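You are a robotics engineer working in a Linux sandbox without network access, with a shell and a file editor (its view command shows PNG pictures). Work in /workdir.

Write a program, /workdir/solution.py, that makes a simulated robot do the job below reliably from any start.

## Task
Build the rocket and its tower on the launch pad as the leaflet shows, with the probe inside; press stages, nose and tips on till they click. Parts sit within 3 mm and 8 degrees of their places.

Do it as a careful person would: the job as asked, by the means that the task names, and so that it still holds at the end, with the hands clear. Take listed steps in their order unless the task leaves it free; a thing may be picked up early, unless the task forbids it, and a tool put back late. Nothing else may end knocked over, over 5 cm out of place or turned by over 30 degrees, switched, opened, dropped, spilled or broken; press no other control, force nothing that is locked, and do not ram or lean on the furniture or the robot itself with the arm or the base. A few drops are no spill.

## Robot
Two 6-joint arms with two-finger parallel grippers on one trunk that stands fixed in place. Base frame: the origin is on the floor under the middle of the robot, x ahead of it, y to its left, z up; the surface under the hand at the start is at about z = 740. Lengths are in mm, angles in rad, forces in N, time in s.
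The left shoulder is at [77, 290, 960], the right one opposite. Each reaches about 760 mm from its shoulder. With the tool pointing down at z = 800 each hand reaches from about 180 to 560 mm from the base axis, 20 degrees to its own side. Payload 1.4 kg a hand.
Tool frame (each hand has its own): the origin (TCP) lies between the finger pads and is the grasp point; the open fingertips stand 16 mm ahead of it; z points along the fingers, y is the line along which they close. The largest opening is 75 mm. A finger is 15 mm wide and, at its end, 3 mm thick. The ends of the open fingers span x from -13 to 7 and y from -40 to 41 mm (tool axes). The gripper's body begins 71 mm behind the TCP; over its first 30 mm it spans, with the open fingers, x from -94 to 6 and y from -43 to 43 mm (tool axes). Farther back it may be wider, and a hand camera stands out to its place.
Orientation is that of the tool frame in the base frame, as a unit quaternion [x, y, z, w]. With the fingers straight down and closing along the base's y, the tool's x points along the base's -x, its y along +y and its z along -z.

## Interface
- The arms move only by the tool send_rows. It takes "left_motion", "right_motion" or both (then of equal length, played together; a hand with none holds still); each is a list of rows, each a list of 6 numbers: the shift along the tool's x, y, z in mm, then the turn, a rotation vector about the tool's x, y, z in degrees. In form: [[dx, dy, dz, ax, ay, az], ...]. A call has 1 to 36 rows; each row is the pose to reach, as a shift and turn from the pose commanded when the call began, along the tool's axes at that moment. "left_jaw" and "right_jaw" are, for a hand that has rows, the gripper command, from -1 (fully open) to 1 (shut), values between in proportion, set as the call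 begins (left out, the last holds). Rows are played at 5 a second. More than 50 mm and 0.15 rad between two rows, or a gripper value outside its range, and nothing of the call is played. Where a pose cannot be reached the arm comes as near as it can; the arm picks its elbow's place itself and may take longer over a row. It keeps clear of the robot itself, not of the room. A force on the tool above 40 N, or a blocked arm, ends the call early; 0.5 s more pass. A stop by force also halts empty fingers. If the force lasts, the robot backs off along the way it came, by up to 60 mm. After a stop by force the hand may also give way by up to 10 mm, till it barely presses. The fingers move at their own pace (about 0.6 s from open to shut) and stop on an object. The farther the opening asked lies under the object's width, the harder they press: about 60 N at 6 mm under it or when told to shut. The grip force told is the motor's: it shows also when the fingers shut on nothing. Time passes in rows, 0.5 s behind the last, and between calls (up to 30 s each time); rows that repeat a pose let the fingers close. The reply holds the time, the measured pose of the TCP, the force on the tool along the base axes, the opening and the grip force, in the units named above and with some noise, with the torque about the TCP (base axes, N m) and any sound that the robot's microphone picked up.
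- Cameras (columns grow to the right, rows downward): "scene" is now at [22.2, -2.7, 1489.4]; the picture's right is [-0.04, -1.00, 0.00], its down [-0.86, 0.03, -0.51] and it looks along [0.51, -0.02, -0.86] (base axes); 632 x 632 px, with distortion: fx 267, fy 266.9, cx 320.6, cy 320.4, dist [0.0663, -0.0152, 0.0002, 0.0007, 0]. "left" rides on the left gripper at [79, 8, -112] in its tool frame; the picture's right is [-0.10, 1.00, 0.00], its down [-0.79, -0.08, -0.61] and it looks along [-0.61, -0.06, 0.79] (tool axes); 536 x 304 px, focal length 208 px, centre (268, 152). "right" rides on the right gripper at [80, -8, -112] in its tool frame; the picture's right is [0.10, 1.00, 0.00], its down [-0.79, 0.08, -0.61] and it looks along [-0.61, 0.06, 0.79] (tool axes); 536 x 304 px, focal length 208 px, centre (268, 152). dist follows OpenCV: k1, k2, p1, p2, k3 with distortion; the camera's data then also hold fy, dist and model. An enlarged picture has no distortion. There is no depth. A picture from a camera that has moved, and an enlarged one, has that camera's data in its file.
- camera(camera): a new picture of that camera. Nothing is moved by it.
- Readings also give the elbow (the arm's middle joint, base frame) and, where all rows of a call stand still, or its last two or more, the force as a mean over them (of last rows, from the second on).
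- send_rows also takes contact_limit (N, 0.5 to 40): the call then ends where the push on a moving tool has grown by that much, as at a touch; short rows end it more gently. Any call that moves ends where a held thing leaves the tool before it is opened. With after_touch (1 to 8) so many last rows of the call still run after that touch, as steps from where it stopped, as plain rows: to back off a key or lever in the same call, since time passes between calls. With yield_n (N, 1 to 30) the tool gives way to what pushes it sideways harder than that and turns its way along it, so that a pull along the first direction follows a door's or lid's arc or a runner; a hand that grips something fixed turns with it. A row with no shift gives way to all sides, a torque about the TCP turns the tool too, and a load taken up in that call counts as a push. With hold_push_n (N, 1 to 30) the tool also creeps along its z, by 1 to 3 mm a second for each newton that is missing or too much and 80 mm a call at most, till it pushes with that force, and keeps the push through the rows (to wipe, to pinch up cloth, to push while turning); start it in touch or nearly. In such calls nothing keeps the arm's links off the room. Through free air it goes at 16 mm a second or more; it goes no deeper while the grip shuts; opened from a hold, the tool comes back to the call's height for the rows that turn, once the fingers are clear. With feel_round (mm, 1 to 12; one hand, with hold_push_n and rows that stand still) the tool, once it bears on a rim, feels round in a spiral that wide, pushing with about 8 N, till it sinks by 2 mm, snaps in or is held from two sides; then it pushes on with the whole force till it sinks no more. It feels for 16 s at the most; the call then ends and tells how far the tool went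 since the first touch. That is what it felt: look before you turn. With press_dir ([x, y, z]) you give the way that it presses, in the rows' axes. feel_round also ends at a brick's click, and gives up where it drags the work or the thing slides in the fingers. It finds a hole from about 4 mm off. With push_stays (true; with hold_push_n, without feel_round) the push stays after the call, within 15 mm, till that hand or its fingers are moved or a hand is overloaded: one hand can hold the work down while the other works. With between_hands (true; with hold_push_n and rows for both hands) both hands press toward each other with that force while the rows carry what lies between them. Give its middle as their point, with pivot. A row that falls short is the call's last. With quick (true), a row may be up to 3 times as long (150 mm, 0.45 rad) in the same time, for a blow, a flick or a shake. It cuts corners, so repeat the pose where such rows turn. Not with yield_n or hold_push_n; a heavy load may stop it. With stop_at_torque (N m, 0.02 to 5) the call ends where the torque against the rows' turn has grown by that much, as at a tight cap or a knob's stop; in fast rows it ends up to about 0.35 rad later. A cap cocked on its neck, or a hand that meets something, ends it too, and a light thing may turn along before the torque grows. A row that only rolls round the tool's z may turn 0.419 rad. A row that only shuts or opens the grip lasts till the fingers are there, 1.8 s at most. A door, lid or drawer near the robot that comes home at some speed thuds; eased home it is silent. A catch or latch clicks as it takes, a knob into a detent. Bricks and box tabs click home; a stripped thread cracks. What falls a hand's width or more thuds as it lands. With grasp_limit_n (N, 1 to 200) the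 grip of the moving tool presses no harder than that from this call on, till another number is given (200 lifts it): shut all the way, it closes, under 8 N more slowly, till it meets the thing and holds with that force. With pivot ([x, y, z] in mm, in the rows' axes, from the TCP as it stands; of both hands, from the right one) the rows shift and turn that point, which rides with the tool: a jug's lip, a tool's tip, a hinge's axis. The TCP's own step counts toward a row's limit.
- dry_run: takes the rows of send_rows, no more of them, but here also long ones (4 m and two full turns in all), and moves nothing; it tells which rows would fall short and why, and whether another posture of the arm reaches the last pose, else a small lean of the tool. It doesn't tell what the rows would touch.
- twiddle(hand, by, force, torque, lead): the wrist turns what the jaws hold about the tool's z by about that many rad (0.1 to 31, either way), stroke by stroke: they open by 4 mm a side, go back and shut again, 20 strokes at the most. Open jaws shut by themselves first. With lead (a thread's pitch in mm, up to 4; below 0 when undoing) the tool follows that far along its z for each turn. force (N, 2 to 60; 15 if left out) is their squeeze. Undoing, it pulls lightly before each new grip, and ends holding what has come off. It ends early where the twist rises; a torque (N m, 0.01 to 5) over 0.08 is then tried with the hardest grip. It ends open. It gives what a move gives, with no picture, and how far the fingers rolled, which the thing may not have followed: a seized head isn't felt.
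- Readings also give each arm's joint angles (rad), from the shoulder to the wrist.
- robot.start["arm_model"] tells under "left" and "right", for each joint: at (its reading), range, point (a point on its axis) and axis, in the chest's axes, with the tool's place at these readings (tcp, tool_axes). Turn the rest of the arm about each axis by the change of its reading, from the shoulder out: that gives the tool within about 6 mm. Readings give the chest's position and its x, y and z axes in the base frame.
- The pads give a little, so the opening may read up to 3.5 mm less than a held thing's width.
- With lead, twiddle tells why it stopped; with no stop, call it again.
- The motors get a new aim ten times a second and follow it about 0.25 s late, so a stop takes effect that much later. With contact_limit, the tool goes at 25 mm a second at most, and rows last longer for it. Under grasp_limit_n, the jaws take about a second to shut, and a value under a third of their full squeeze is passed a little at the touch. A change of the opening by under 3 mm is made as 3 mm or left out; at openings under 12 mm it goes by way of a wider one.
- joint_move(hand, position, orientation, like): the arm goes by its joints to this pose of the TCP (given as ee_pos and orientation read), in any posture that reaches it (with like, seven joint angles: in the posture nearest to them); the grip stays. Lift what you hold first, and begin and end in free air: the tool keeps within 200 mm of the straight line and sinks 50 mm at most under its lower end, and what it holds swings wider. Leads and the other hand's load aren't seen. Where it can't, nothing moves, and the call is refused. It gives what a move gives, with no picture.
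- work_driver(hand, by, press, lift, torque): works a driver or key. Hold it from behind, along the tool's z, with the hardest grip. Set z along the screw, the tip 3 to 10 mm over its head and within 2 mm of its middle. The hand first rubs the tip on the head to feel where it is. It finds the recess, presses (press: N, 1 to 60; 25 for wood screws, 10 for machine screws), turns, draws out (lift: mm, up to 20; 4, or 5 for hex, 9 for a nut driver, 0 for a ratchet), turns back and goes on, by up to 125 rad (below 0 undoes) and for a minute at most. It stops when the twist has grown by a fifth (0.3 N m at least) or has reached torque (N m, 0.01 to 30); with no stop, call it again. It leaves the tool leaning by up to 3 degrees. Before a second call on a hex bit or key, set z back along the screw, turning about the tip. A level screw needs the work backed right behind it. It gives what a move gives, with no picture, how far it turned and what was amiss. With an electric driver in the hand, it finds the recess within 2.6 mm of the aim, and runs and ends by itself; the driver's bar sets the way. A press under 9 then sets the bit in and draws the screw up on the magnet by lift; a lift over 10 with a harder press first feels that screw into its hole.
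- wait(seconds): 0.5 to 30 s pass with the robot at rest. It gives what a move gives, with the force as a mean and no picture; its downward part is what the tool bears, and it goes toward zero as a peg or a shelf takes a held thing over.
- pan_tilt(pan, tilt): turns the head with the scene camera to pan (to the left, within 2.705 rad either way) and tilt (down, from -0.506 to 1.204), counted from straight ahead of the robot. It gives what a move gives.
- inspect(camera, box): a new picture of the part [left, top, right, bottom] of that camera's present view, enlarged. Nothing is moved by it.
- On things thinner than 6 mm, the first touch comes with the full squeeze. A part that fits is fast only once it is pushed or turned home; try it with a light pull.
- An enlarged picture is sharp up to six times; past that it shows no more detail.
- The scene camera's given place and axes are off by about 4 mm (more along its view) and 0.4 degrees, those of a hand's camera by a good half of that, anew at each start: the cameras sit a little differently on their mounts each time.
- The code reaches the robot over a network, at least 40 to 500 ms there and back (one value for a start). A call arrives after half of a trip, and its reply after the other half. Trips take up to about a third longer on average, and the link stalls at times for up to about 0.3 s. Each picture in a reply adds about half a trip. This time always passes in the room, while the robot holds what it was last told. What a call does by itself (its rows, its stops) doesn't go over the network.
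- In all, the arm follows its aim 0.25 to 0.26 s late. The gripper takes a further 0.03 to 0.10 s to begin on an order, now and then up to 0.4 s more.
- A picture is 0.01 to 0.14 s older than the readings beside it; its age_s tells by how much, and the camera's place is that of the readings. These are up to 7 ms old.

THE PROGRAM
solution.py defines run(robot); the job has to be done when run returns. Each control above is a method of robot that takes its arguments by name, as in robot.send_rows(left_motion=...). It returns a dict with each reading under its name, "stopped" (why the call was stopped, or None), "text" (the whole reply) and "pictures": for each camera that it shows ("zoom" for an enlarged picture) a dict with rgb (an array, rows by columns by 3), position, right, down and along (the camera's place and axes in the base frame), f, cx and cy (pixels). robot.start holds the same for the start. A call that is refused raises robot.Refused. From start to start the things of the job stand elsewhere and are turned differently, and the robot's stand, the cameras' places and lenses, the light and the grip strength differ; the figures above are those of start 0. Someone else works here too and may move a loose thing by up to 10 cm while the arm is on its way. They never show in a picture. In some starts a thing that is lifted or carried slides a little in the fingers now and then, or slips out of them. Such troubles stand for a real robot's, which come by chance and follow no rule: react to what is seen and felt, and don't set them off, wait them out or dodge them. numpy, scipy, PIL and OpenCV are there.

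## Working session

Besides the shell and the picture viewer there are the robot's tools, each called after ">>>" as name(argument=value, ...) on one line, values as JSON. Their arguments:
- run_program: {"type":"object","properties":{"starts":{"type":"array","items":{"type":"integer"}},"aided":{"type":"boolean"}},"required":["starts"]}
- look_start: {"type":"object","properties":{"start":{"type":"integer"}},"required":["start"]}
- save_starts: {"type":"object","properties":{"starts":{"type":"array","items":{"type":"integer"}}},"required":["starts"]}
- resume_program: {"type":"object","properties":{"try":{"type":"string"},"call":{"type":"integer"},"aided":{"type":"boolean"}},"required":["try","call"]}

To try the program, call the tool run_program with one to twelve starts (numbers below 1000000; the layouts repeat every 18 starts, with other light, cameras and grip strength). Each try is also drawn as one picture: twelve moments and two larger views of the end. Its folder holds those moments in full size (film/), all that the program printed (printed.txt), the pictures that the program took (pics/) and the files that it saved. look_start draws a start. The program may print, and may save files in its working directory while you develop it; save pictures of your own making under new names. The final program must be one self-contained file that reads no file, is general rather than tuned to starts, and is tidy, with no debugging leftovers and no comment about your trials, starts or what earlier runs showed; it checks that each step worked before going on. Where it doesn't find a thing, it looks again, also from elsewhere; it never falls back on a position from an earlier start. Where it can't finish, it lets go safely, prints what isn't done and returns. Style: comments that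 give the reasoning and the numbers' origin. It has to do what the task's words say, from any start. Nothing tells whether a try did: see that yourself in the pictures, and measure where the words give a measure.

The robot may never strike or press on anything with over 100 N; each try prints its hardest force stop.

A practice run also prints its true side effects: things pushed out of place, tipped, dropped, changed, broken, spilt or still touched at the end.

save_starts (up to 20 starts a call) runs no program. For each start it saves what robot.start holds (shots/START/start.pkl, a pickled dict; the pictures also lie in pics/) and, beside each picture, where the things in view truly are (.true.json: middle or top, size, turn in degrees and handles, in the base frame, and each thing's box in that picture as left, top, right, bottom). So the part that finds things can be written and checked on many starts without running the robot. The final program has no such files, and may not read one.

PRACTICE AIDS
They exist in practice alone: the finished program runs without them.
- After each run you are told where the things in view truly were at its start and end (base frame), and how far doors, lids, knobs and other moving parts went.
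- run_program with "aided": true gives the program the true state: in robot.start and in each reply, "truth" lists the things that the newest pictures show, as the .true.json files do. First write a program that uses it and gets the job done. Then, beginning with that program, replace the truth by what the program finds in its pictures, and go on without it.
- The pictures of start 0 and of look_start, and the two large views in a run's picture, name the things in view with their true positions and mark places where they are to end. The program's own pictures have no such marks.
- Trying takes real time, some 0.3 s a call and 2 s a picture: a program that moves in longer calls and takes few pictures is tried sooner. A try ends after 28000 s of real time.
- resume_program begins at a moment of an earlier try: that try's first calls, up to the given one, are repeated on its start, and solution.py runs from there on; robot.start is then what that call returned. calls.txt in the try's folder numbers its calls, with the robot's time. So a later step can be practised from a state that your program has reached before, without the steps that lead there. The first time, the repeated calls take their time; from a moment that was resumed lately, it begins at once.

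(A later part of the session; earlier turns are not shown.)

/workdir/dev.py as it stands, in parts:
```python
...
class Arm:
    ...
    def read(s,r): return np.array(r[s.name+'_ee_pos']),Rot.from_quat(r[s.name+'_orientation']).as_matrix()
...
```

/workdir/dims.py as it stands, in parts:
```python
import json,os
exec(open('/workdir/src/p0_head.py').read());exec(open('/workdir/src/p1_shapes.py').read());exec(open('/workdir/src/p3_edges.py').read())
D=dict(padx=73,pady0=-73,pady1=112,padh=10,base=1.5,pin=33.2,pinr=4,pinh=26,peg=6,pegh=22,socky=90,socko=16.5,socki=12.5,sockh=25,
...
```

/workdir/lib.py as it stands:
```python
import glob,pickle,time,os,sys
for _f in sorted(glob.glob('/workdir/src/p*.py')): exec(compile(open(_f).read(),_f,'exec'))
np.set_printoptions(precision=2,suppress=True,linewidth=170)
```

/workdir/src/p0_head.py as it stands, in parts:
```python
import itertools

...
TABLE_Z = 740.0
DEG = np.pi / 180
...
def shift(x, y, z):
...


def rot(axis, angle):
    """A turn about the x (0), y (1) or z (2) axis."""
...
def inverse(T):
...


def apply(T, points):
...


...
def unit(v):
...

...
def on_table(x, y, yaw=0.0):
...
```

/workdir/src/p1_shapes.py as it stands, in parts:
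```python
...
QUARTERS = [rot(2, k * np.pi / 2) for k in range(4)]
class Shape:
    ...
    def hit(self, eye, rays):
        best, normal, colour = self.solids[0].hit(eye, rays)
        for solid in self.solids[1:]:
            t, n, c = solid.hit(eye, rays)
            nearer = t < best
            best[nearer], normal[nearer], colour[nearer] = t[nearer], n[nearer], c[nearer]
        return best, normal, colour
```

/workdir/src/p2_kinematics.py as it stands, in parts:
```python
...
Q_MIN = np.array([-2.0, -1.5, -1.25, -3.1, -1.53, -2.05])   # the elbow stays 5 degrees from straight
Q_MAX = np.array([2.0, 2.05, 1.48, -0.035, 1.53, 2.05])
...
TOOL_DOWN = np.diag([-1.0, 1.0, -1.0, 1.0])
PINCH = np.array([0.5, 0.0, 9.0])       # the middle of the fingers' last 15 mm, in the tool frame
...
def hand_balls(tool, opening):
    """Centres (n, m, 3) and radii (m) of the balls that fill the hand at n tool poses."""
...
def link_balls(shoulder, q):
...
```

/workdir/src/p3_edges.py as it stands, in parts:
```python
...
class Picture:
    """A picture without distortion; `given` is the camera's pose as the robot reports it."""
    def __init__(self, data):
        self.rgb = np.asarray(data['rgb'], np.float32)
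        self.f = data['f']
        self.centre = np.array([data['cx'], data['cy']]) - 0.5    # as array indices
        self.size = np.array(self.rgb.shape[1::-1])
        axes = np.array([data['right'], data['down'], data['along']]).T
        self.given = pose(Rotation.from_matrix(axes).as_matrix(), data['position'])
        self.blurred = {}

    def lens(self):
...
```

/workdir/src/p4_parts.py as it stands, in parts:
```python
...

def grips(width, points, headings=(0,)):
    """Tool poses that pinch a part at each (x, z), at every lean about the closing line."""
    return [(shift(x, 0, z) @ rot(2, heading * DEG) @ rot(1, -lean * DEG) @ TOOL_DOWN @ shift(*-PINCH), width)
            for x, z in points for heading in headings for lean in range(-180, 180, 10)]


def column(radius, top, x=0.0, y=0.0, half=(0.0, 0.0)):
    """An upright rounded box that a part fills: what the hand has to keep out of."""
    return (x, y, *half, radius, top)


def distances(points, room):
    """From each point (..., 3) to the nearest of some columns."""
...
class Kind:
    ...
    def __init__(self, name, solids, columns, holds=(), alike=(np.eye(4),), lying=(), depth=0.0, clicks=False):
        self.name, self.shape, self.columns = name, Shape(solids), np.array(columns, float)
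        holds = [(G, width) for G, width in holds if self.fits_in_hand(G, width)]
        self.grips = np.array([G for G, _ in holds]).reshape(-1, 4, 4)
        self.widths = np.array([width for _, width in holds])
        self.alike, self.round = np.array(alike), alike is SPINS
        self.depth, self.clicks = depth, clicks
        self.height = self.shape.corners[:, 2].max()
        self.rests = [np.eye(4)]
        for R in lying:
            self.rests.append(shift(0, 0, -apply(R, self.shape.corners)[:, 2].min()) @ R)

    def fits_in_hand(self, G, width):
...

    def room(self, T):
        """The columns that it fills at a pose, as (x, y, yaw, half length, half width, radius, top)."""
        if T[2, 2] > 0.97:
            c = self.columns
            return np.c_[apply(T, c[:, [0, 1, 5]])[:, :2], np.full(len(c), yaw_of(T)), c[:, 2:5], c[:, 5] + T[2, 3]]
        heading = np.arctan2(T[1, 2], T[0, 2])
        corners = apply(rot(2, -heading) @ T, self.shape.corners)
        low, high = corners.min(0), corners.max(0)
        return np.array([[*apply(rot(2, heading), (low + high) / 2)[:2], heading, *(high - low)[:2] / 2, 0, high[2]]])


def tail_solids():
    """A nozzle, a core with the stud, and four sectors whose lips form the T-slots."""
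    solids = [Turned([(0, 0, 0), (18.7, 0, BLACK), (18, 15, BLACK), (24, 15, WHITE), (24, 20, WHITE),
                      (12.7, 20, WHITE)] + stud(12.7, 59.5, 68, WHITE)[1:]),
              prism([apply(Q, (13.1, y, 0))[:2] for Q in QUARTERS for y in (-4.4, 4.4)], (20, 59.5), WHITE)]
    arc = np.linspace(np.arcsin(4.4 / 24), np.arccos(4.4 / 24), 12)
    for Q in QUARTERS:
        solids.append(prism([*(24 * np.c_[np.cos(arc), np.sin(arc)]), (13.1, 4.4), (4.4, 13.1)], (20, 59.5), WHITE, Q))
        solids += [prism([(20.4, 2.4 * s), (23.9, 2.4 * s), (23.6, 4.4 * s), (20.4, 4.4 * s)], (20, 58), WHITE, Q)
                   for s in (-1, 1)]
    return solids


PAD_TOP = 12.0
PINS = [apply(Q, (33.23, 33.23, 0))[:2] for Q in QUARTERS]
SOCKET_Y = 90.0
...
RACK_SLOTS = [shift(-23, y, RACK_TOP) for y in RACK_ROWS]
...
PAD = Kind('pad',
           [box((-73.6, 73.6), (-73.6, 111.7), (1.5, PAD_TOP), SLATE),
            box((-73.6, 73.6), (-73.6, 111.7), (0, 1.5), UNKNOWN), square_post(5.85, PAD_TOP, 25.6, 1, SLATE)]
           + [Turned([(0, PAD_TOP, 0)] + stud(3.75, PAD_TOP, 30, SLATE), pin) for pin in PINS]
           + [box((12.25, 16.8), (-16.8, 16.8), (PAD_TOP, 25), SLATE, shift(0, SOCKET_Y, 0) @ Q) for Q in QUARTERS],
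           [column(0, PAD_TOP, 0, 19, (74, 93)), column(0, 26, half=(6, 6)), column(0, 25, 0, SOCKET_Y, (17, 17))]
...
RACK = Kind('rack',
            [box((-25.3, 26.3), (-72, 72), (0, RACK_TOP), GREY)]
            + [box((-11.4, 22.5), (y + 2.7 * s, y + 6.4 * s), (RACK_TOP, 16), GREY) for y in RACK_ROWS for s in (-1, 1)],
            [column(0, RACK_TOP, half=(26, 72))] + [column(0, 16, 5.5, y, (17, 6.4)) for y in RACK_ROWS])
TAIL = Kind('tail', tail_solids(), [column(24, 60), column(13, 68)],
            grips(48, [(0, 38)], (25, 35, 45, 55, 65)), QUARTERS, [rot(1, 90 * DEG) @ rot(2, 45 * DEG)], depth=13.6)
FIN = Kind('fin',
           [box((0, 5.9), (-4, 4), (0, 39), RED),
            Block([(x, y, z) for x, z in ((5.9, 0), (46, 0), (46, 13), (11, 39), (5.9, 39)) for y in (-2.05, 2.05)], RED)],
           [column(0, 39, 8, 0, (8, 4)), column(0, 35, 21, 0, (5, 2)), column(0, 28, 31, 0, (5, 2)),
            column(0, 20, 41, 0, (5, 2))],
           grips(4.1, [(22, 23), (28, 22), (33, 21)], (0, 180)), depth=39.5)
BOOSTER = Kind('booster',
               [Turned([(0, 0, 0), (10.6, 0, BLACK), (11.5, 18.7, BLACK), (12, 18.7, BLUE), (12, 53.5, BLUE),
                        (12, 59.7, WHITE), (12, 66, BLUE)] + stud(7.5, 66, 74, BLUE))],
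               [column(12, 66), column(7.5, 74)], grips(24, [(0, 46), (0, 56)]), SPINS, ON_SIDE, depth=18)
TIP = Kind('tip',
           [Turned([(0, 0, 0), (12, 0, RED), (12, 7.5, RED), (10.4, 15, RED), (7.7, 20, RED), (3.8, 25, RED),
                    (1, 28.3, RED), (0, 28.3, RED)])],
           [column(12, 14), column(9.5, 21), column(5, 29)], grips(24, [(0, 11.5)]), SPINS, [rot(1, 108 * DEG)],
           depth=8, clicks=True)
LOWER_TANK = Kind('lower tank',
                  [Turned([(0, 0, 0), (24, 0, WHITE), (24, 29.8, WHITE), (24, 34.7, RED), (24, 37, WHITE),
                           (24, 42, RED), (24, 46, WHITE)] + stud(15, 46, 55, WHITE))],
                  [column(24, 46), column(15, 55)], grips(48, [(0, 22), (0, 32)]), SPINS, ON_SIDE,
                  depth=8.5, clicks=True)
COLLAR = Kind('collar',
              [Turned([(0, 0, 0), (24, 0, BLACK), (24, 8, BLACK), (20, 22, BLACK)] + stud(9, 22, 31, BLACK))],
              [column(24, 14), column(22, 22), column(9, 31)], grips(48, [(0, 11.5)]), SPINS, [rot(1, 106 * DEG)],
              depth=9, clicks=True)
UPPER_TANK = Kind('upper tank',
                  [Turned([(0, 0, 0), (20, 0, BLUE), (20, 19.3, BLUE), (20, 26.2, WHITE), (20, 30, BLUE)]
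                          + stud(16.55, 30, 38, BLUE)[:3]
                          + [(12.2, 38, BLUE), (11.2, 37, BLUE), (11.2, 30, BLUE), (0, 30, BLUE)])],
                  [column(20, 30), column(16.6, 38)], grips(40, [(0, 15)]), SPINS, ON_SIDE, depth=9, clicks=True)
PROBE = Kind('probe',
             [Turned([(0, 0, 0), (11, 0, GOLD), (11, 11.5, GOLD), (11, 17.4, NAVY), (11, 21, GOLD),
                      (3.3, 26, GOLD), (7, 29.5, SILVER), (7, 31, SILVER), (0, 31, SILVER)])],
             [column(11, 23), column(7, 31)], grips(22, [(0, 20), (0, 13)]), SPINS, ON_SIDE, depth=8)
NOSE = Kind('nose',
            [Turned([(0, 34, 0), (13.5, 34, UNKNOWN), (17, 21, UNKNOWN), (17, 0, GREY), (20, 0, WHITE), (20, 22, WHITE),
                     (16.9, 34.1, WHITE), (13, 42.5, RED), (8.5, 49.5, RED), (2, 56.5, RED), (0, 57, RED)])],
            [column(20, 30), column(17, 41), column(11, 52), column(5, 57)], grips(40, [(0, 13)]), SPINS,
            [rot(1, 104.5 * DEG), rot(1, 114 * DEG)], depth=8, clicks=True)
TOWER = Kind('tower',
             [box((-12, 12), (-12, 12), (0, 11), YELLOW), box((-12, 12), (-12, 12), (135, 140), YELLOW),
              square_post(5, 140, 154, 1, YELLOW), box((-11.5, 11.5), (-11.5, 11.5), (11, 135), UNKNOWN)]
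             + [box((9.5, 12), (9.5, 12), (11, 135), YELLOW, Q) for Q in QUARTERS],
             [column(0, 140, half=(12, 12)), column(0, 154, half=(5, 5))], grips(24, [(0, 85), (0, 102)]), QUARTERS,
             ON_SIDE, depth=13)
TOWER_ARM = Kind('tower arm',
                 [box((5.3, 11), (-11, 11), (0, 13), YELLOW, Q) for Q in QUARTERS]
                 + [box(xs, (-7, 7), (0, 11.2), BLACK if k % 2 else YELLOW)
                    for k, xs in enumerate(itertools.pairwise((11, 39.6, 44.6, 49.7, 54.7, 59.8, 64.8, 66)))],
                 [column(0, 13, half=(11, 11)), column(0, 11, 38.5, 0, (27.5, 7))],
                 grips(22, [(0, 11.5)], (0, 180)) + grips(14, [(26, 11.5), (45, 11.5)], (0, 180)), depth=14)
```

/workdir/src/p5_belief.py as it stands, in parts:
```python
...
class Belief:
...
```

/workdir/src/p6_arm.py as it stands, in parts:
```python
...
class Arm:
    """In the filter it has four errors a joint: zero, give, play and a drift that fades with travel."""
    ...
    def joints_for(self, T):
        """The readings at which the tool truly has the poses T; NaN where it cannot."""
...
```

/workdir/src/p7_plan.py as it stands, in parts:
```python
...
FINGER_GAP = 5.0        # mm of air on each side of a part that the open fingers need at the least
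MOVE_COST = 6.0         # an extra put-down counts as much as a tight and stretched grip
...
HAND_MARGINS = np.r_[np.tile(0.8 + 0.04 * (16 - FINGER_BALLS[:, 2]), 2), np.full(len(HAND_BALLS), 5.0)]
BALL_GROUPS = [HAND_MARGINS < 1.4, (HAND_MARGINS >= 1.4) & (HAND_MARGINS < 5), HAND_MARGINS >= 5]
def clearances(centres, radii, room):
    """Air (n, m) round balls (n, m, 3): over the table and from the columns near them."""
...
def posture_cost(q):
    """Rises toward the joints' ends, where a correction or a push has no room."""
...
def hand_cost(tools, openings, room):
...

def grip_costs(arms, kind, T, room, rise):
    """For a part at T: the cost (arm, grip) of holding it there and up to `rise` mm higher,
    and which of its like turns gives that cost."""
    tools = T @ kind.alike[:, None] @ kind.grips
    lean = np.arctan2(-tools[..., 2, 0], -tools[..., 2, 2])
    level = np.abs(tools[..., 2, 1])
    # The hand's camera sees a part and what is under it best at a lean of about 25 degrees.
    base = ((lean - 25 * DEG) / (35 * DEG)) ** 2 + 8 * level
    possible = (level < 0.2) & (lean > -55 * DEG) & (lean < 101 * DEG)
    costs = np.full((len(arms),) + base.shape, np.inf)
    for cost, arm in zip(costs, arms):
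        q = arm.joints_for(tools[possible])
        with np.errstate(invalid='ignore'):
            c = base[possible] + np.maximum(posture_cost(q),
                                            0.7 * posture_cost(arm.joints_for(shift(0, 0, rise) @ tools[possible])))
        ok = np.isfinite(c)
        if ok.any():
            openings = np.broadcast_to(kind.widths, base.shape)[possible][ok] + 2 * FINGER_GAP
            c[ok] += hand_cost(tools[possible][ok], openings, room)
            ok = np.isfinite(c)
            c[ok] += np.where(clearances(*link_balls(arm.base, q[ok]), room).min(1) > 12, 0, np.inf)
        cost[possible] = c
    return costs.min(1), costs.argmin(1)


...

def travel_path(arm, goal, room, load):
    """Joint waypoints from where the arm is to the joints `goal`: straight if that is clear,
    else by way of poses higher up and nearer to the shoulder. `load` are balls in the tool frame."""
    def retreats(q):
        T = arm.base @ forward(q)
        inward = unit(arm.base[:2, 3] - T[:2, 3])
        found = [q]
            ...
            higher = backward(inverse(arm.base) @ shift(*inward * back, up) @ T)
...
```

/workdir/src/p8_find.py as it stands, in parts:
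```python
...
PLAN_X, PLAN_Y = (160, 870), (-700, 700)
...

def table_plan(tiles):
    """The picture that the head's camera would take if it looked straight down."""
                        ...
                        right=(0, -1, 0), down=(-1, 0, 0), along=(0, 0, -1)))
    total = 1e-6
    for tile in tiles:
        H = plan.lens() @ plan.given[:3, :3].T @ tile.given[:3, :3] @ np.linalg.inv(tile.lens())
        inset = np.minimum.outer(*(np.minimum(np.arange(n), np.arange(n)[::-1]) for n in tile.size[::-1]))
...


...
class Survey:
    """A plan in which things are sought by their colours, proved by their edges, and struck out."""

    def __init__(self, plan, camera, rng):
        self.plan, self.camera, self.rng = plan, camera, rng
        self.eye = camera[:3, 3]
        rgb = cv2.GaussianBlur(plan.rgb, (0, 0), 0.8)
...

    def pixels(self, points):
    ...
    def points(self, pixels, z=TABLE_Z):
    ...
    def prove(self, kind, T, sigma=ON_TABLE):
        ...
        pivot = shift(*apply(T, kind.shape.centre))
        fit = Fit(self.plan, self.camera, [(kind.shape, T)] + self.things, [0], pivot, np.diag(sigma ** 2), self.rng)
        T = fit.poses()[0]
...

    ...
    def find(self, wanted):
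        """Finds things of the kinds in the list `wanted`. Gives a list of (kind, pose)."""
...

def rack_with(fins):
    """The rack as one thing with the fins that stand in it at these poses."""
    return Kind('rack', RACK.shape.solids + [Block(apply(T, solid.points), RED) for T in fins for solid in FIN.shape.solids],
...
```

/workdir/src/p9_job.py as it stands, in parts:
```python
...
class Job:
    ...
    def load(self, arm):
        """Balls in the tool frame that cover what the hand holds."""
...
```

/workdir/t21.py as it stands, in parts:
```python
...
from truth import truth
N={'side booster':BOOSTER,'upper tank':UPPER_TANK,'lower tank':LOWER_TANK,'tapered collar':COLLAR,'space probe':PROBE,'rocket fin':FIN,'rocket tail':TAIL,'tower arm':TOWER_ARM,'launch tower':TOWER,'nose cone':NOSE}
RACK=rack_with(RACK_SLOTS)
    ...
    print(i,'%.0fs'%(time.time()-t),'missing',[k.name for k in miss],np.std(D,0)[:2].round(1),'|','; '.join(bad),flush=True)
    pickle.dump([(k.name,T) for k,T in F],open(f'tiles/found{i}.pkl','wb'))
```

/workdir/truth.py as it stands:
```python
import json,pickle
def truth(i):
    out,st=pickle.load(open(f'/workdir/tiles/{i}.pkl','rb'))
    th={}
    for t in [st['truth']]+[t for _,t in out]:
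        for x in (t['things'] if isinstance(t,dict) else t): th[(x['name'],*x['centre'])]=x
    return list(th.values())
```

```bash
cd /workdir && python3 - <<'EOF'
s=open('src/p3_edges.py').read()
s=s.replace('''        self.blurred = {}
''','''        self.turn = np.eye(4)       # from the camera to the picture, where that is not as it was taken
        self.blurred = {}
''')
open('src/p3_edges.py','w').write(s)

s=open('src/p4_parts.py').read()
s=s.replace('''        self.rests = [np.eye(4)]
        for R in lying:
            self.rests.append(shift(0, 0, -apply(R, self.shape.corners)[:, 2].min()) @ R)
''','''        self.rests = [np.eye(4)]
        for R in lying:
            self.rests.append(shift(*-apply(R, self.shape.centre)[:2], -apply(R, self.shape.corners)[:, 2].min()) @ R)
''')
s=s.replace('''    def room(self, T):''','''    def nearest(self, T, goal):
        """T, turned by that one of the like turns which brings it nearest to `goal`."""
        return T @ self.alike[np.trace((inverse(goal) @ T @ self.alike)[:, :3, :3], axis1=1, axis2=2).argmax()]

    def room(self, T):''')
s=s.replace('''def tail_solids():''','''class Assembly:
    """Things that stand on one another, as one upright kind with one shape."""
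    rests = alike = [np.eye(4)]

    def __init__(self, things):
        self.things, self.shape = things, self
        self.corners = np.vstack([apply(T, shape.corners) for shape, T in things])
        self.centre = (self.corners.min(0) + self.corners.max(0)) / 2
        self.radius = np.linalg.norm(self.corners - self.centre, axis=1).max() + 0.5

    def edges(self, eye):
        edges = [(shape.edges(apply(inverse(T), eye)), T) for shape, T in self.things]
        return (np.vstack([apply(T, points) for (points, _), T in edges]),
                np.vstack([along @ T[:3, :3].T for (_, along), T in edges]))

    def hit(self, eye, rays):
        hits = [(shape.hit(apply(inverse(T), eye), rays @ T[:3, :3]), T) for shape, T in self.things]
        return first_hit([(t, normal @ T[:3, :3].T, colour) for (t, normal, colour), T in hits])


def tail_solids():''')
s=s.replace("PAD_TOP = 12.0","PAD_TOP = 12.3")
s=s.replace("(33, 21)], (0, 180)), depth=39.5)","(33, 21)], (0, 180)),\n           lying=[rot(0, 88 * DEG), rot(0, -88 * DEG)], depth=40)")
s=s.replace("(45, 11.5)], (0, 180)), depth=14)","(45, 11.5)], (0, 180)),\n                 lying=[rot(0, 180 * DEG), rot(0, 90 * DEG), rot(0, -90 * DEG)], depth=14)")
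s=s.rstrip('\n')+'''

# The leaflet, step by step: the part, the step that gave its seat (None: the pad), and its place there.
# Of like parts the far ones come first, so that the hand need not reach over the near ones.
STEPS = ([(TAIL, None, shift(0, 0, PAD_TOP))]
         + [(FIN, 0, QUARTERS[k] @ shift(13.6, 0, 19)) for k in (0, 1, 3, 2)]
         + [(BOOSTER, None, shift(*PINS[k], PAD_TOP)) for k in (0, 3, 1, 2)]
         + [(TIP, 5 + k, shift(0, 0, 66)) for k in range(4)]
         + [(LOWER_TANK, 0, shift(0, 0, 59.7)), (COLLAR, 13, shift(0, 0, 46)), (UPPER_TANK, 14, shift(0, 0, 22)),
            (PROBE, 15, shift(0, 0, 30)), (NOSE, 15, shift(0, 0, 30)), (TOWER, None, shift(0, SOCKET_Y, PAD_TOP)),
            (TOWER_ARM, 18, shift(0, 0, 140) @ rot(2, -90 * DEG))])


'''
open('src/p4_parts.py','w').write(s)

s=open('src/p1_shapes.py').read()
a=s.index("        best, normal, colour = self.solids[0].hit")
s=s[:a]+'''        return first_hit([solid.hit(eye, rays) for solid in self.solids])


def first_hit(hits):
    best, normal, colour = hits[0]
    for t, n, c in hits[1:]:
        nearer = t < best
        best[nearer], normal[nearer], colour[nearer] = t[nearer], n[nearer], c[nearer]
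    return best, normal, colour


'''
open('src/p1_shapes.py','w').write(s)

s=open('src/p8_find.py').read()
s=s[:s.index("\ndef rack_with")].rstrip('\n')+'''

    def clutter(self):
        """Columns for whatever else is on the table, from the near edges of its outline. They rise in steps
        at 15 degrees from upright: the leaflet leans back by about 25, and parts may stand close before it."""
        foreign = (self.like[WOOD] < 0.3).astype(np.uint8) & cv2.erode(self.table, np.ones((15, 15)))
        for shape, T in self.things:
            outline = cv2.convexHull(self.pixels(apply(T, shape.corners)).round().astype(np.int32))
            cv2.polylines(cv2.fillConvexPoly(foreign, outline, 0), [outline], True, 0, 9)
        foreign[PLAN_X[1] - 260:] = 0       # the robot's own frame shows there
        foreign = cv2.morphologyEx(foreign, cv2.MORPH_OPEN, np.ones((11, 11)))
        columns = []
        for outline in cv2.findContours(foreign, cv2.RETR_EXTERNAL, cv2.CHAIN_APPROX_SIMPLE)[0]:
            corners = self.points(cv2.approxPolyDP(cv2.convexHull(outline), 2, True))[:, :2]
            size = np.ptp(corners, axis=0).max()
            for a, b in zip(corners, np.roll(corners, 1, 0)):
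                middle, inward = (a + b) / 2, unit(b - a)[::-1] * [1, -1]
                inward *= np.sign(inward @ (corners.mean(0) - middle))
                if inward @ unit(middle - self.eye[:2]) > 0.2:
                    columns += [(*middle + (back + 10) * inward, np.arctan2(*(b - a)[::-1]), np.linalg.norm(b - a) / 2,
                                 10, 0, TABLE_Z + top)
                                for back, top in ((0, 45), (12, 110), (30, 200), (55, 350)) if top < 2.5 * size]
        return np.array(columns).reshape(-1, 7)

    def spots(self):
        """A grid of places well inside the table, where a part may be put down."""
        inner = cv2.erode(self.table, np.ones((81, 81)), borderValue=0)
        v, u = np.nonzero(inner[::20, ::20])
        return self.points(20 * np.c_[u, v])


'''
a=s.index("def table_plan");b=s.index("    total = 1e-6")
s=s[:a]+'''def table_plan(tiles, camera):
    """From pictures taken at the pose `camera`, the one that it would take if it looked straight down."""
    eye = camera[:3, 3]
    size = int(np.ptp(PLAN_Y)), int(np.ptp(PLAN_X))
    plan = Picture(dict(rgb=np.zeros((size[1], size[0], 3)), f=eye[2] - TABLE_Z, position=eye,
                        cx=PLAN_Y[1] - eye[1], cy=PLAN_X[1] - eye[0],
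                        right=(0, -1, 0), down=(-1, 0, 0), along=(0, 0, -1)))
    plan.turn = inverse(camera) @ plan.given
'''+s[b:]
s=s.replace("plan.lens() @ plan.given[:3, :3].T @ tile.given[:3, :3] @ np.linalg.inv(tile.lens())","plan.lens() @ plan.turn[:3, :3].T @ np.linalg.inv(tile.lens())")
s=s.replace('''    def __init__(self, plan, camera, rng):
        self.plan, self.camera, self.rng = plan, camera, rng
        self.eye = camera[:3, 3]''','''    def __init__(self, plan, rng):
        self.plan, self.camera, self.rng = plan, plan.given, rng
        self.eye = self.camera[:3, 3]''')
s=s.replace("self.things, [0], pivot, np.diag(sigma ** 2), self.rng)","self.things, [0], pivot, np.diag(sigma ** 2), self.rng)")
open('src/p8_find.py','w').write(s)

s=open('src/p7_plan.py').read()
a=s.index("def grip_costs(");b=s.index("def travel_path(")
s=s[:a]+'''class Router:
    """Weighs the ways of handling one part. `grips` are tool poses in its frame; if a hand holds it,
    that hold is the last of them."""

    def __init__(self, arms, kind, held=None):
        self.arms, self.kind, self.grips, self.widths = arms, kind, kind.grips, kind.widths
        if held is not None:
            self.grips, self.widths = np.r_[self.grips, [inverse(held.T)]], np.r_[self.widths, held.parent.width]

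    def costs(self, T, room, rise):
        """For the part at T: the cost (arm, grip) of holding it there and up to `rise` mm higher,
        and which of its like turns gives that cost."""
        tools = T @ self.kind.alike[:, None] @ self.grips
        lean = np.arctan2(-tools[..., 2, 0], -tools[..., 2, 2])
        level = np.abs(tools[..., 2, 1])
        # The hand's camera sees a part and what is under it best at a lean of about 25 degrees.
        base = ((lean - 25 * DEG) / (35 * DEG)) ** 2 + 8 * level
        possible = (level < 0.2) & (lean > -55 * DEG) & (lean < 101 * DEG)
        openings = np.broadcast_to(self.widths, base.shape)[possible] + 2 * FINGER_GAP
        tools = tools[possible]
        costs = np.full((len(self.arms),) + base.shape, np.inf)
        for cost, arm in zip(costs, self.arms):
            q = arm.joints_for(tools)
            with np.errstate(invalid='ignore'):
                c = base[possible] + np.maximum(posture_cost(q),
                                                0.7 * posture_cost(arm.joints_for(shift(0, 0, rise) @ tools)))
            ok = np.isfinite(c)
            if ok.any():
                c[ok] += hand_cost(tools[ok], openings[ok], room)
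                ok = np.isfinite(c)
                c[ok] += np.where(clearances(*link_balls(arm.base, q[ok]), room).min(1) > 12, 0, np.inf)
            cost[possible] = c
        return costs.min(1), costs.argmin(1)

    def station(self, T, room, shorts=(0.0,)):
        rise = 0.5 * self.kind.height + 35
        found = [self.costs(shift(0, 0, short) @ T, room, rise - short) for short in shorts]
        costs = np.array([cost + short / 8 for (cost, _), short in zip(found, shorts)])
        best = costs.argmin(0)
        return Station(T, costs.min(0), np.choose(best, [turn for _, turn in found]), np.array(shorts)[best])

    def seat(self, T, room):
        return self.station(T, room, (0, 6, 12, 18) if self.kind is FIN else (0,))

    def hand(self, arm):
        cost = np.full((len(self.arms), len(self.grips)), np.inf)
        cost[self.arms.index(arm), -1] = 0
        return Station(None, cost, None, None)

    def between(self, spots, room, lying):
        """Stations at the freest of the spots, at all turns; with the part lying too, if it does so now."""
        air = np.minimum(distances(spots, room), 120)
        merit = air - 0.2 * np.abs(spots[:, 0] - 430) - 0.1 * np.abs(spots[:, 1])
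        merit[air < self.kind.shape.radius * 0.5 + 25] = -np.inf
        stations = []
        for _ in range(8):
            if np.isfinite(merit.max()):
                spot = spots[merit.argmax()]
                merit[np.linalg.norm(spots - spot, axis=1) < 100] = -np.inf
                for rest in [np.eye(4)] + lying:
                    stations += [self.station(on_table(*spot[:2], yaw * DEG) @ rest, room)
                                 for yaw in range(0, 360 // len(self.kind.alike) if rest[2, 2] > 0.99 else 360, 15)]
        return [station for station in stations if np.isfinite(station.cost.min())]


# A pose at which a part may be taken or left. For each arm and grip it has a cost, the like turn of the
# part that this needs, and how far short of the pose it is let go where the fingers cannot follow (a fin).
Station = collections.namedtuple('Station', 'T cost turn short')


def best_move(start, end):
    cost = start.cost + end.cost
    return cost.min(), np.unravel_index(cost.argmin(), cost.shape)


def best_detour(start, end, stations):
    """The cost of the cheapest way by one or two of the stations, and the first of them."""
    if not stations:
        return np.inf, None
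    costs = np.array([s.cost.ravel() for s in stations])
    onward = (costs + end.cost.ravel()).min(1)
    onward = np.minimum(onward, [((costs + c).min(1) + onward).min() + MOVE_COST for c in costs])
    total = (costs + start.cost.ravel()).min(1) + MOVE_COST + onward
    return total.min(), stations[total.argmin()]


'''+s[b:]
open('src/p7_plan.py','w').write(s)
s=open('src/p0_head.py').read()
s=s.replace("import itertools","import collections\nimport itertools")
open('src/p0_head.py','w').write(s)
EOF
cat > t27.py <<'EOF'
# layouts for offline planning: finder where it worked, truth for the rest
from lib import *
from truth import truth
from PIL import Image
N={'side booster':BOOSTER,'upper tank':UPPER_TANK,'lower tank':LOWER_TANK,'tapered collar':COLLAR,'space probe':PROBE,'rocket fin':FIN,'rocket tail':TAIL,'tower arm':TOWER_ARM,'launch tower':TOWER,'nose cone':NOSE}
R=Assembly([(RACK.shape,np.eye(4))]+[(FIN.shape,T) for T in RACK_SLOTS]);R.name='rack'
ALL=[PAD,R,TOWER,TAIL,LOWER_TANK,NOSE,UPPER_TANK,COLLAR,TOWER_ARM,PROBE]+4*[BOOSTER,TIP]
for i in map(int,sys.argv[1:]):
    out,st=pickle.load(open(f'tiles/{i}.pkl','rb'));t=time.time();tiles=[Picture(t) for t,_ in out]
    S=Survey(table_plan(tiles,tiles[0].given),np.random.default_rng(0));F=S.find(ALL);C=S.clutter()
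    print(i,len(F),len(C),len(S.spots()),round(time.time()-t),flush=True)
    pickle.dump(([(k.name,T) for k,T in F],C,S.spots()),open(f'tiles/found{i}.pkl','wb'))
    im=S.plan.rgb.clip(0,255).astype('u1')
    for x,y,a,hx,hy,r,top in C: cv2.polylines(im,[S.pixels(apply(on_table(x,y,a),[(hx,hy,0),(hx,-hy,0),(-hx,-hy,0),(-hx,hy,0)])).astype('i4')],True,(0,255,255),2)
    for p in S.pixels(S.spots()): cv2.circle(im,tuple(p.astype(int).tolist()),2,(0,255,0),-1)
    Image.fromarray(im).save(f'tmp/c{i}.png')
EOF
export OMP_NUM_THREADS=1; (python3 t27.py 0 1 2 3 5 6 8 13 > tmp/a.txt 2>&1 & python3 t27.py 9 10 11 12 15 16 17 > tmp/b.txt 2>&1; wait); cat tmp/a.txt tmp/b.txt | tr '\n' ';'; python3 mont.py tmp/m.png 2 0.45 tmp/c1.png tmp/c9.png tmp/c6.png tmp/c8.png
```

```text
0 18 43 1633 21;1 18 54 1792 23;2 18 12 1560 26;3 18 37 1619 24;5 18 11 1450 20;6 18 46 1647 23;8 18 38 1792 25;13 16 15 1236 18;9 18 12 1525 21;10 18 36 1647 24;11 18 18 1546 23;12 18 27 1653 26;15 18 8 1522 24;16 18 42 1759 24;17 16 22 1274 18;
```

View /workdir/tmp/m.png

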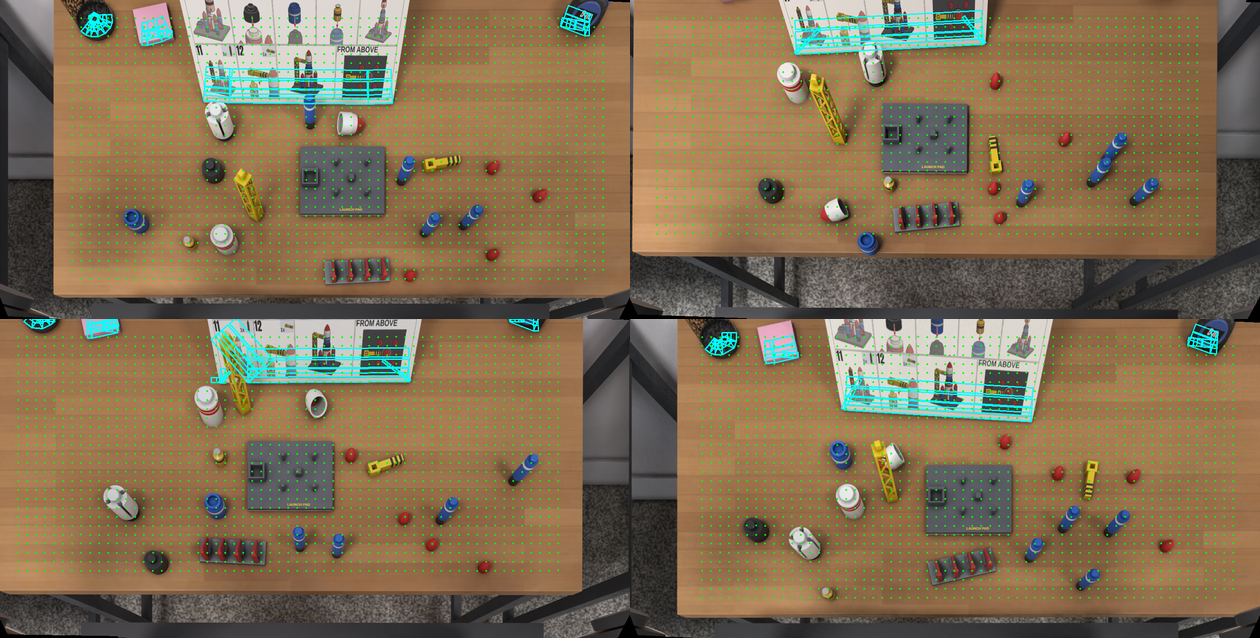

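```bash
cd /workdir && cat > t28.py <<'EOF'
from lib import *
K={k.name:k for k in (PAD,RACK,TOWER,TAIL,LOWER_TANK,NOSE,UPPER_TANK,COLLAR,TOWER_ARM,PROBE,BOOSTER,TIP)}
for i in map(int,sys.argv[1:]):
    F,C,spots=pickle.load(open(f'tiles/found{i}.pkl','rb'));st=pickle.load(open(f'shots/{i}/start.pkl','rb'))
    rb=type('R',(),dict(start=st));B=Belief();arms=[Arm(rb,B,n) for n in ('left','right')]
    bodies=[[K[n],T,False] for n,T in F];bodies+=[[FIN,dict(F)['rack']@T,False] for T in RACK_SLOTS];pad=dict(F)['pad']
    first=[(k,T) for k,T,_ in bodies];P=[];out=[];t=time.time()
    for k,h,place in STEPS:
        goal=(pad if h is None else P[h])@place;P.append(goal);R=Router(arms,k);opts=[]
        for j,b in enumerate(bodies):
            if b[0] is k and not b[2]:
                room=np.vstack([x[0].room(x[1]) for x in bodies if x is not b]+[C])
                s,e=R.station(b[1],room),R.seat(goal,room);opts.append((best_move(s,e),j,s,e,room))
        if not opts: continue
        (c,(a,g)),j,s,e,room=min(opts,key=lambda o:o[0][0]);b=bodies[j];txt='%s %.0f'%(k.name[:4]+k.name[-1],c)
        if np.isfinite(c):
            tool=b[1]@k.alike[s.turn[a,g]]@k.grips[g];txt+='%s%.0f'%('LR'[a],np.degrees(np.arctan2(-tool[2,0],-tool[2,2])))+(' s%d'%e.short[a,g] if k is FIN else '')
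        if c>MOVE_COST+6:
            sts=R.between(spots,room,[r for r in k.rests[1:] if abs(r[2,2]-b[1][2,2])<.05]);c2,_=best_detour(s,e,sts)
            s0=R.station(b[1],np.vstack([kk.room(T) for jj,(kk,T) in enumerate(first) if jj!=j]+[C]))
            txt+=' [via %.0f, early %.0f; s%.0f e%.0f]'%(c2,best_detour(s0,e,sts)[0],s.cost.min(),e.cost.min())
        if c>9 or i==0: out.append(txt)
        b[1],b[2]=goal,True
    print(i,'%.0fs'%(time.time()-t),'; '.join(out),flush=True)
EOF
export OMP_NUM_THREADS=1; (python3 t28.py 0 1 2 3 5 6 8 13 > tmp/a.txt 2>&1 & python3 t28.py 9 10 11 12 15 16 17 > tmp/b.txt 2>&1; wait); cat tmp/a.txt tmp/b.txt
```

```text
0 3s taill 1R40; finn 2R20 s0; finn 2R20 s0; finn 3R0 s0; finn inf [via 8, early 8; s1 e0]; boosr 1R30; boosr 1R30; boosr 1R30; boosr 1R40; tipp 2R30; tipp 1R20; tipp 1R20; tipp 2R30; lowek 1L40; collr 2R30; uppek 0R30; probe 3L50; nosee inf [via inf, early inf; sinf e0]; tower 1L40; towem inf [via inf, early inf; sinf e1]
1 2s finn inf [via 8, early 8; s1 e0]; nosee inf [via 17, early 15; s5 e0]
2 2s finn inf [via inf, early inf; s1 einf]; finn inf [via 9, early 9; s1 e2]; finn inf [via 8, early 8; s1 e1]; finn inf [via 8, early 8; s1 e0]; towem inf [via 13, early 13; s1 e2]
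3 2s finn inf [via 8, early 8; s1 e0]; nosee 9L-34; towem inf [via 12, early 12; s1 e1]
5 2s finn inf [via 8, early 8; s1 e0]; tipp inf [via 18, early 18; s1 e0]; nosee inf [via 12, early 12; s0 e0]; towem inf [via inf, early inf; s1 e2]
6 3s finn inf [via 8, early 8; s1 e1]; nosee inf [via 15, early 14; s2 e0]; towem inf [via 11, early 11; s1 e1]
8 3s finn inf [via 8, early 8; s1 e0]; nosee inf [via 14, early 14; s3 e0]; towem inf [via inf, early inf; sinf e0]
13 2s finn inf [via inf, early inf; s1 einf]; finn inf [via 9, early 9; s1 e1]; finn inf [via 12, early 12; s1 e2]; finn inf [via 8, early 8; s1 e1]; nosee inf [via 15, early 15; s2 e1]; towem inf [via inf, early inf; s2 e3]
9 2s finn inf [via inf, early inf; s1 einf]; finn inf [via 9, early 9; s1 e1]; finn inf [via 8, early 8; s1 e0]
10 2s finn inf [via 8, early 8; s1 e0]; towem inf [via inf, early inf; sinf e1]
11 3s finn inf [via inf, early inf; s1 einf]; finn inf [via 10, early 10; s1 e1]; finn inf [via 9, early 9; s1 e1]; finn inf [via 8, early 8; s1 e0]; nosee inf [via 12, early 14; s1 e1]; towem inf [via inf, early inf; sinf e3]
12 2s finn inf [via 8, early 8; s1 e0]; towem inf [via 11, early 11; s1 e1]
15 3s finn inf [via inf, early inf; s1 einf]; finn inf [via 11, early 11; s1 e2]; finn inf [via 9, early 9; s1 e2]; finn inf [via 8, early 8; s1 e1]; tipp inf [via inf, early inf; sinf e0]; nosee inf [via 12, early 12; s0 e1]; towem inf [via inf, early inf; s1 e2]
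16 2s finn inf [via 8, early 8; s1 e0]; towem inf [via 11, early 11; s1 e1]
17 2s finn inf [via inf, early inf; s1 einf]; finn inf [via inf, early inf; s1 einf]; finn inf [via 11, early 11; s1 e1]; finn inf [via 8, early 8; s1 e0]; boosr inf [via inf, early inf; sinf e0]; nosee inf [via inf, early 16; sinf e1]; towem inf [via inf, early inf; s1 e2]
```

```bash
cd /workdir && python3 - <<'EOF'
s=open('src/p4_parts.py').read()
a=s.index("def grips(");b=s.index("def column(")
s=s[:a]+'''def grips(width, points, headings=(0,)):
    """Tool poses that pinch a part at each (x, z), at every lean about the closing line; higher up
    where the fingertips' corners (7 mm from the pinch each way) would come within 3.5 mm of its foot."""
    return [(shift(x, 0, max(z, 3.5 + 7 * (np.cos(lean) + abs(np.sin(lean))))) @ rot(2, heading * DEG) @ rot(1, -lean)
             @ TOOL_DOWN @ shift(*-PINCH), width)
            for x, z in points for heading in headings for lean in np.arange(-180, 180, 7.5) * DEG]


'''+s[b:]
open('src/p4_parts.py','w').write(s)
s=open('src/p7_plan.py').read()
s=s.replace("(level < 0.2)","(level < 0.7)")
open('src/p7_plan.py','w').write(s)
s=open('t28.py').read()
s=s.replace("        if c>9 or i==0","""        if os.environ.get('DBG')==k.name and not np.isfinite(min(s.cost.min(),99)+e.cost.min() if s.cost.min()<99 else np.inf):
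            T=b[1] if s.cost.min()>99 else shift(0,0,18*(k is FIN))@goal;tools=(T@k.alike[:,None]@k.grips).reshape(-1,4,4);W=np.tile(k.widths,len(k.alike))
            for arm in arms:
                q=arm.joints_for(tools)
                with np.errstate(invalid='ignore'): pc=posture_cost(q);pr=posture_cost(arm.joints_for(shift(0,0,.5*k.height+35)@tools))
                ok=np.flatnonzero(np.isfinite(q).all(1)&(q>Q_MIN-.1).all(1)&(q<Q_MAX+.1).all(1))
                if not len(ok): continue
                ce,ra=hand_balls(tools[ok],W[ok]+10);air=clearances(ce,ra+HAND_MARGINS,room);la=clearances(*link_balls(arm.base,q[ok]),room)
                for m in np.argsort(-np.minimum(air.min(1),la.min(1)-12))[:4]:
                    n=ok[m];print(arm.name,'lean',round(np.degrees(np.arctan2(-tools[n,2,0],-tools[n,2,2]))),q[n],'pc %.1f %.1f'%(pc[n],pr[n]),'air',np.array([air[m,g].min() for g in BALL_GROUPS]),air[m].argmin(),'link',la[m].min().round(),la[m].argmin())
        if c>9 or i==0""")
open('t28.py','w').write(s)
EOF
export OMP_NUM_THREADS=1; DBG=fin python3 t28.py 2;  DBG=booster python3 t28.py 17; DBG="tower arm" python3 t28.py 0 8 10; DBG=nose python3 t28.py 0; DBG=tip python3 t28.py 15
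```

```text
right lean 30 [ 0.52  1.23 -1.   -0.69 -0.25 -0.46] pc 1.5 inf air [12.54 10.62 47.33] 11 link 155.0 3
2 2s finn inf [via inf, early inf; s1 einf]; finn inf [via 8, early 8; s1 e0]; towem inf [via 12, early 12; s1 e2]
17 3s finn inf [via inf, early inf; s1 einf]; finn inf [via 16, early 16; s1 e8]; finn inf [via 10, early 10; s1 e1]; finn inf [via 8, early 8; s1 e0]; nosee inf [via inf, early 16; sinf e1]; towem inf [via inf, early inf; s1 e3]
left lean 52 [-0.59  1.54 -1.23 -1.06  0.59  0.54] pc inf inf air [  2.92  12.37 -22.13] 92 link -9.0 1
left lean 60 [-0.61  1.37 -0.79 -1.46  0.67  0.48] pc 0.8 0.7 air [  2.85  10.47 -24.  ] 92 link -19.0 1
left lean 67 [-0.63  1.35 -0.61 -1.76  0.74  0.39] pc 0.5 0.5 air [  2.76   8.34 -40.82] 92 link -24.0 2
left lean 67 [-0.58  1.6  -1.15 -1.51  0.69  0.35] pc 3.1 2.0 air [  2.76   8.34 -40.82] 92 link -45.0 0
right lean 60 [ 0.52  1.2  -0.38 -1.84 -0.29 -0.17] pc 0.1 0.1 air [  2.85  10.47 -24.  ] 92 link -32.0 1
right lean 45 [ 0.5   1.36 -0.9  -1.21 -0.22 -0.23] pc 1.0 1.1 air [  2.94  14.02 -24.  ] 92 link -33.0 0
right lean 67 [ 0.53  1.2  -0.26 -2.1  -0.32 -0.14] pc 0.1 0.1 air [  2.76   8.34 -40.82] 92 link -34.0 1
right lean 52 [ 0.5   1.4  -0.9  -1.39 -0.25 -0.19] pc 1.0 1.0 air [  2.92  12.37 -20.77] 92 link -42.0 0
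0 4s taill 1R38; finn 2R23 s0; finn 2R23 s0; finn 3R0 s0; finn inf [via 8, early 8; s1 e0]; boosr 1R30; boosr 1R30; boosr 1R30; boosr 1R45; tipp 1R30; tipp 1R30; tipp 1R23; tipp 1R30; lowek 1L38; collr 1R30; uppek 0R30; probe 4L45; nosee inf [via 19, early 19; s8 e0]; tower 1L37; towem inf [via inf, early inf; sinf e1]
right lean 0 [-0.06  1.27 -0.84 -0.43 -0.   -0.09] pc 0.9 1.6 air [-6.6   8.24 68.5 ] 2 link 139.0 3
right lean 7 [-0.04  0.9  -0.11 -0.91 -0.01 -0.11] pc 0.0 0.0 air [-7.28  7.7  68.32] 0 link 149.0 2
right lean 7 [-0.05  1.07 -0.46 -0.74 -0.01 -0.1 ] pc 0.1 0.2 air [-7.28  7.7  68.32] 0 link 149.0 2
right lean 15 [-0.04  0.79  0.09 -1.15 -0.03 -0.11] pc 0.0 0.0 air [-7.86  6.95 66.63] 0 link 156.0 2
8 3s finn inf [via 8, early 8; s1 e0]; nosee 12L52; towem inf [via inf, early inf; sinf e0]
left lean 60 [-0.99  1.47 -0.95 -1.34  0.75  0.56] pc 1.4 1.3 air [ -8.71  -1.09 -32.18] 92 link 105.0 1
left lean 67 [-1.01  1.42 -0.74 -1.65  0.83  0.47] pc 0.8 0.7 air [ -8.38  -2.81 -51.97] 92 link 84.0 1
left lean 67 [-0.98  1.5  -0.91 -1.58  0.81  0.45] pc 1.3 1.0 air [ -8.39  -2.81 -51.97] 92 link 84.0 1
left lean 75 [-1.03  1.44 -0.63 -1.95  0.9   0.34] pc 0.7 0.6 air [ -7.94  -4.56 -71.25] 92 link 60.0 1
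right lean 7 [ 0.22  1.01 -0.33 -0.8  -0.04 -0.3 ] pc 0.1 0.1 air [-7.28  7.7  68.33] 0 link 67.0 3
right lean 7 [ 0.19  1.23 -0.77 -0.58 -0.04 -0.27] pc 0.6 0.9 air [-7.28  7.7  52.92] 0 link 22.0 3
right lean 15 [ 0.23  0.89 -0.1  -1.04 -0.08 -0.31] pc 0.0 0.0 air [-7.86  6.95 66.63] 0 link 93.0 3
right lean 15 [ 0.2   1.06 -0.42 -0.88 -0.07 -0.28] pc 0.1 0.1 air [-7.86  6.95 66.29] 0 link 48.0 3
10 3s finn inf [via 8, early 8; s1 e0]; towem inf [via inf, early inf; sinf e1]
0 4s taill 1R38; finn 2R23 s0; finn 2R23 s0; finn 3R0 s0; finn inf [via 8, early 8; s1 e0]; boosr 1R30; boosr 1R30; boosr 1R30; boosr 1R45; tipp 1R30; tipp 1R30; tipp 1R23; tipp 1R30; lowek 1L38; collr 1R30; uppek 0R30; probe 4L45; nosee inf [via 19, early 19; s8 e0]; tower 1L37; towem inf [via inf, early inf; sinf e1]
left lean 68 [-0.44  1.54 -0.99 -1.72 -0.24 -0.1 ] pc 1.4 1.0 air [  2.76   8.34 -40.82] 92 link -10.0 0
left lean 68 [-0.56  1.61 -1.13 -1.63  0.36  0.16] pc 2.8 1.6 air [  2.76   8.34 -40.82] 92 link -9.0 1
left lean 68 [-0.48  1.5  -0.9  -1.78 -0.04 -0.02] pc 1.0 0.7 air [  2.76   8.34 -40.82] 92 link 3.0 1
left lean 68 [-0.52  1.52 -0.94 -1.75  0.16  0.07] pc 1.1 0.8 air [  2.76   8.34 -40.82] 92 link -11.0 1
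right lean 53 [ 0.32  1.52 -1.16 -1.24  0.3   0.24] pc 3.1 3.6 air [ 2.92 12.37 -0.41] 92 link 51.0 1
right lean 53 [ 0.35  1.43 -0.97 -1.37  0.14  0.11] pc 1.3 1.3 air [ 2.92 12.37 -0.41] 92 link 40.0 1
right lean 53 [ 0.38  1.42 -0.93 -1.4  -0.03 -0.02] pc 1.1 1.1 air [  2.92  12.37 -12.51] 92 link 32.0 1
right lean 60 [ 0.27  1.46 -0.94 -1.48  0.51  0.33] pc 1.2 1.1 air [  2.86  10.47 -20.62] 92 link 62.0 1
15 5s finn inf [via inf, early inf; s1 einf]; finn inf [via 11, early 11; s1 e2]; finn inf [via 9, early 9; s1 e1]; finn inf [via 8, early 8; s1 e1]; tipp inf [via inf, early inf; sinf e0]; nosee 12R-33 [via 12, early 12; s0 e1]; towem inf [via inf, early inf; s1 e2]
```

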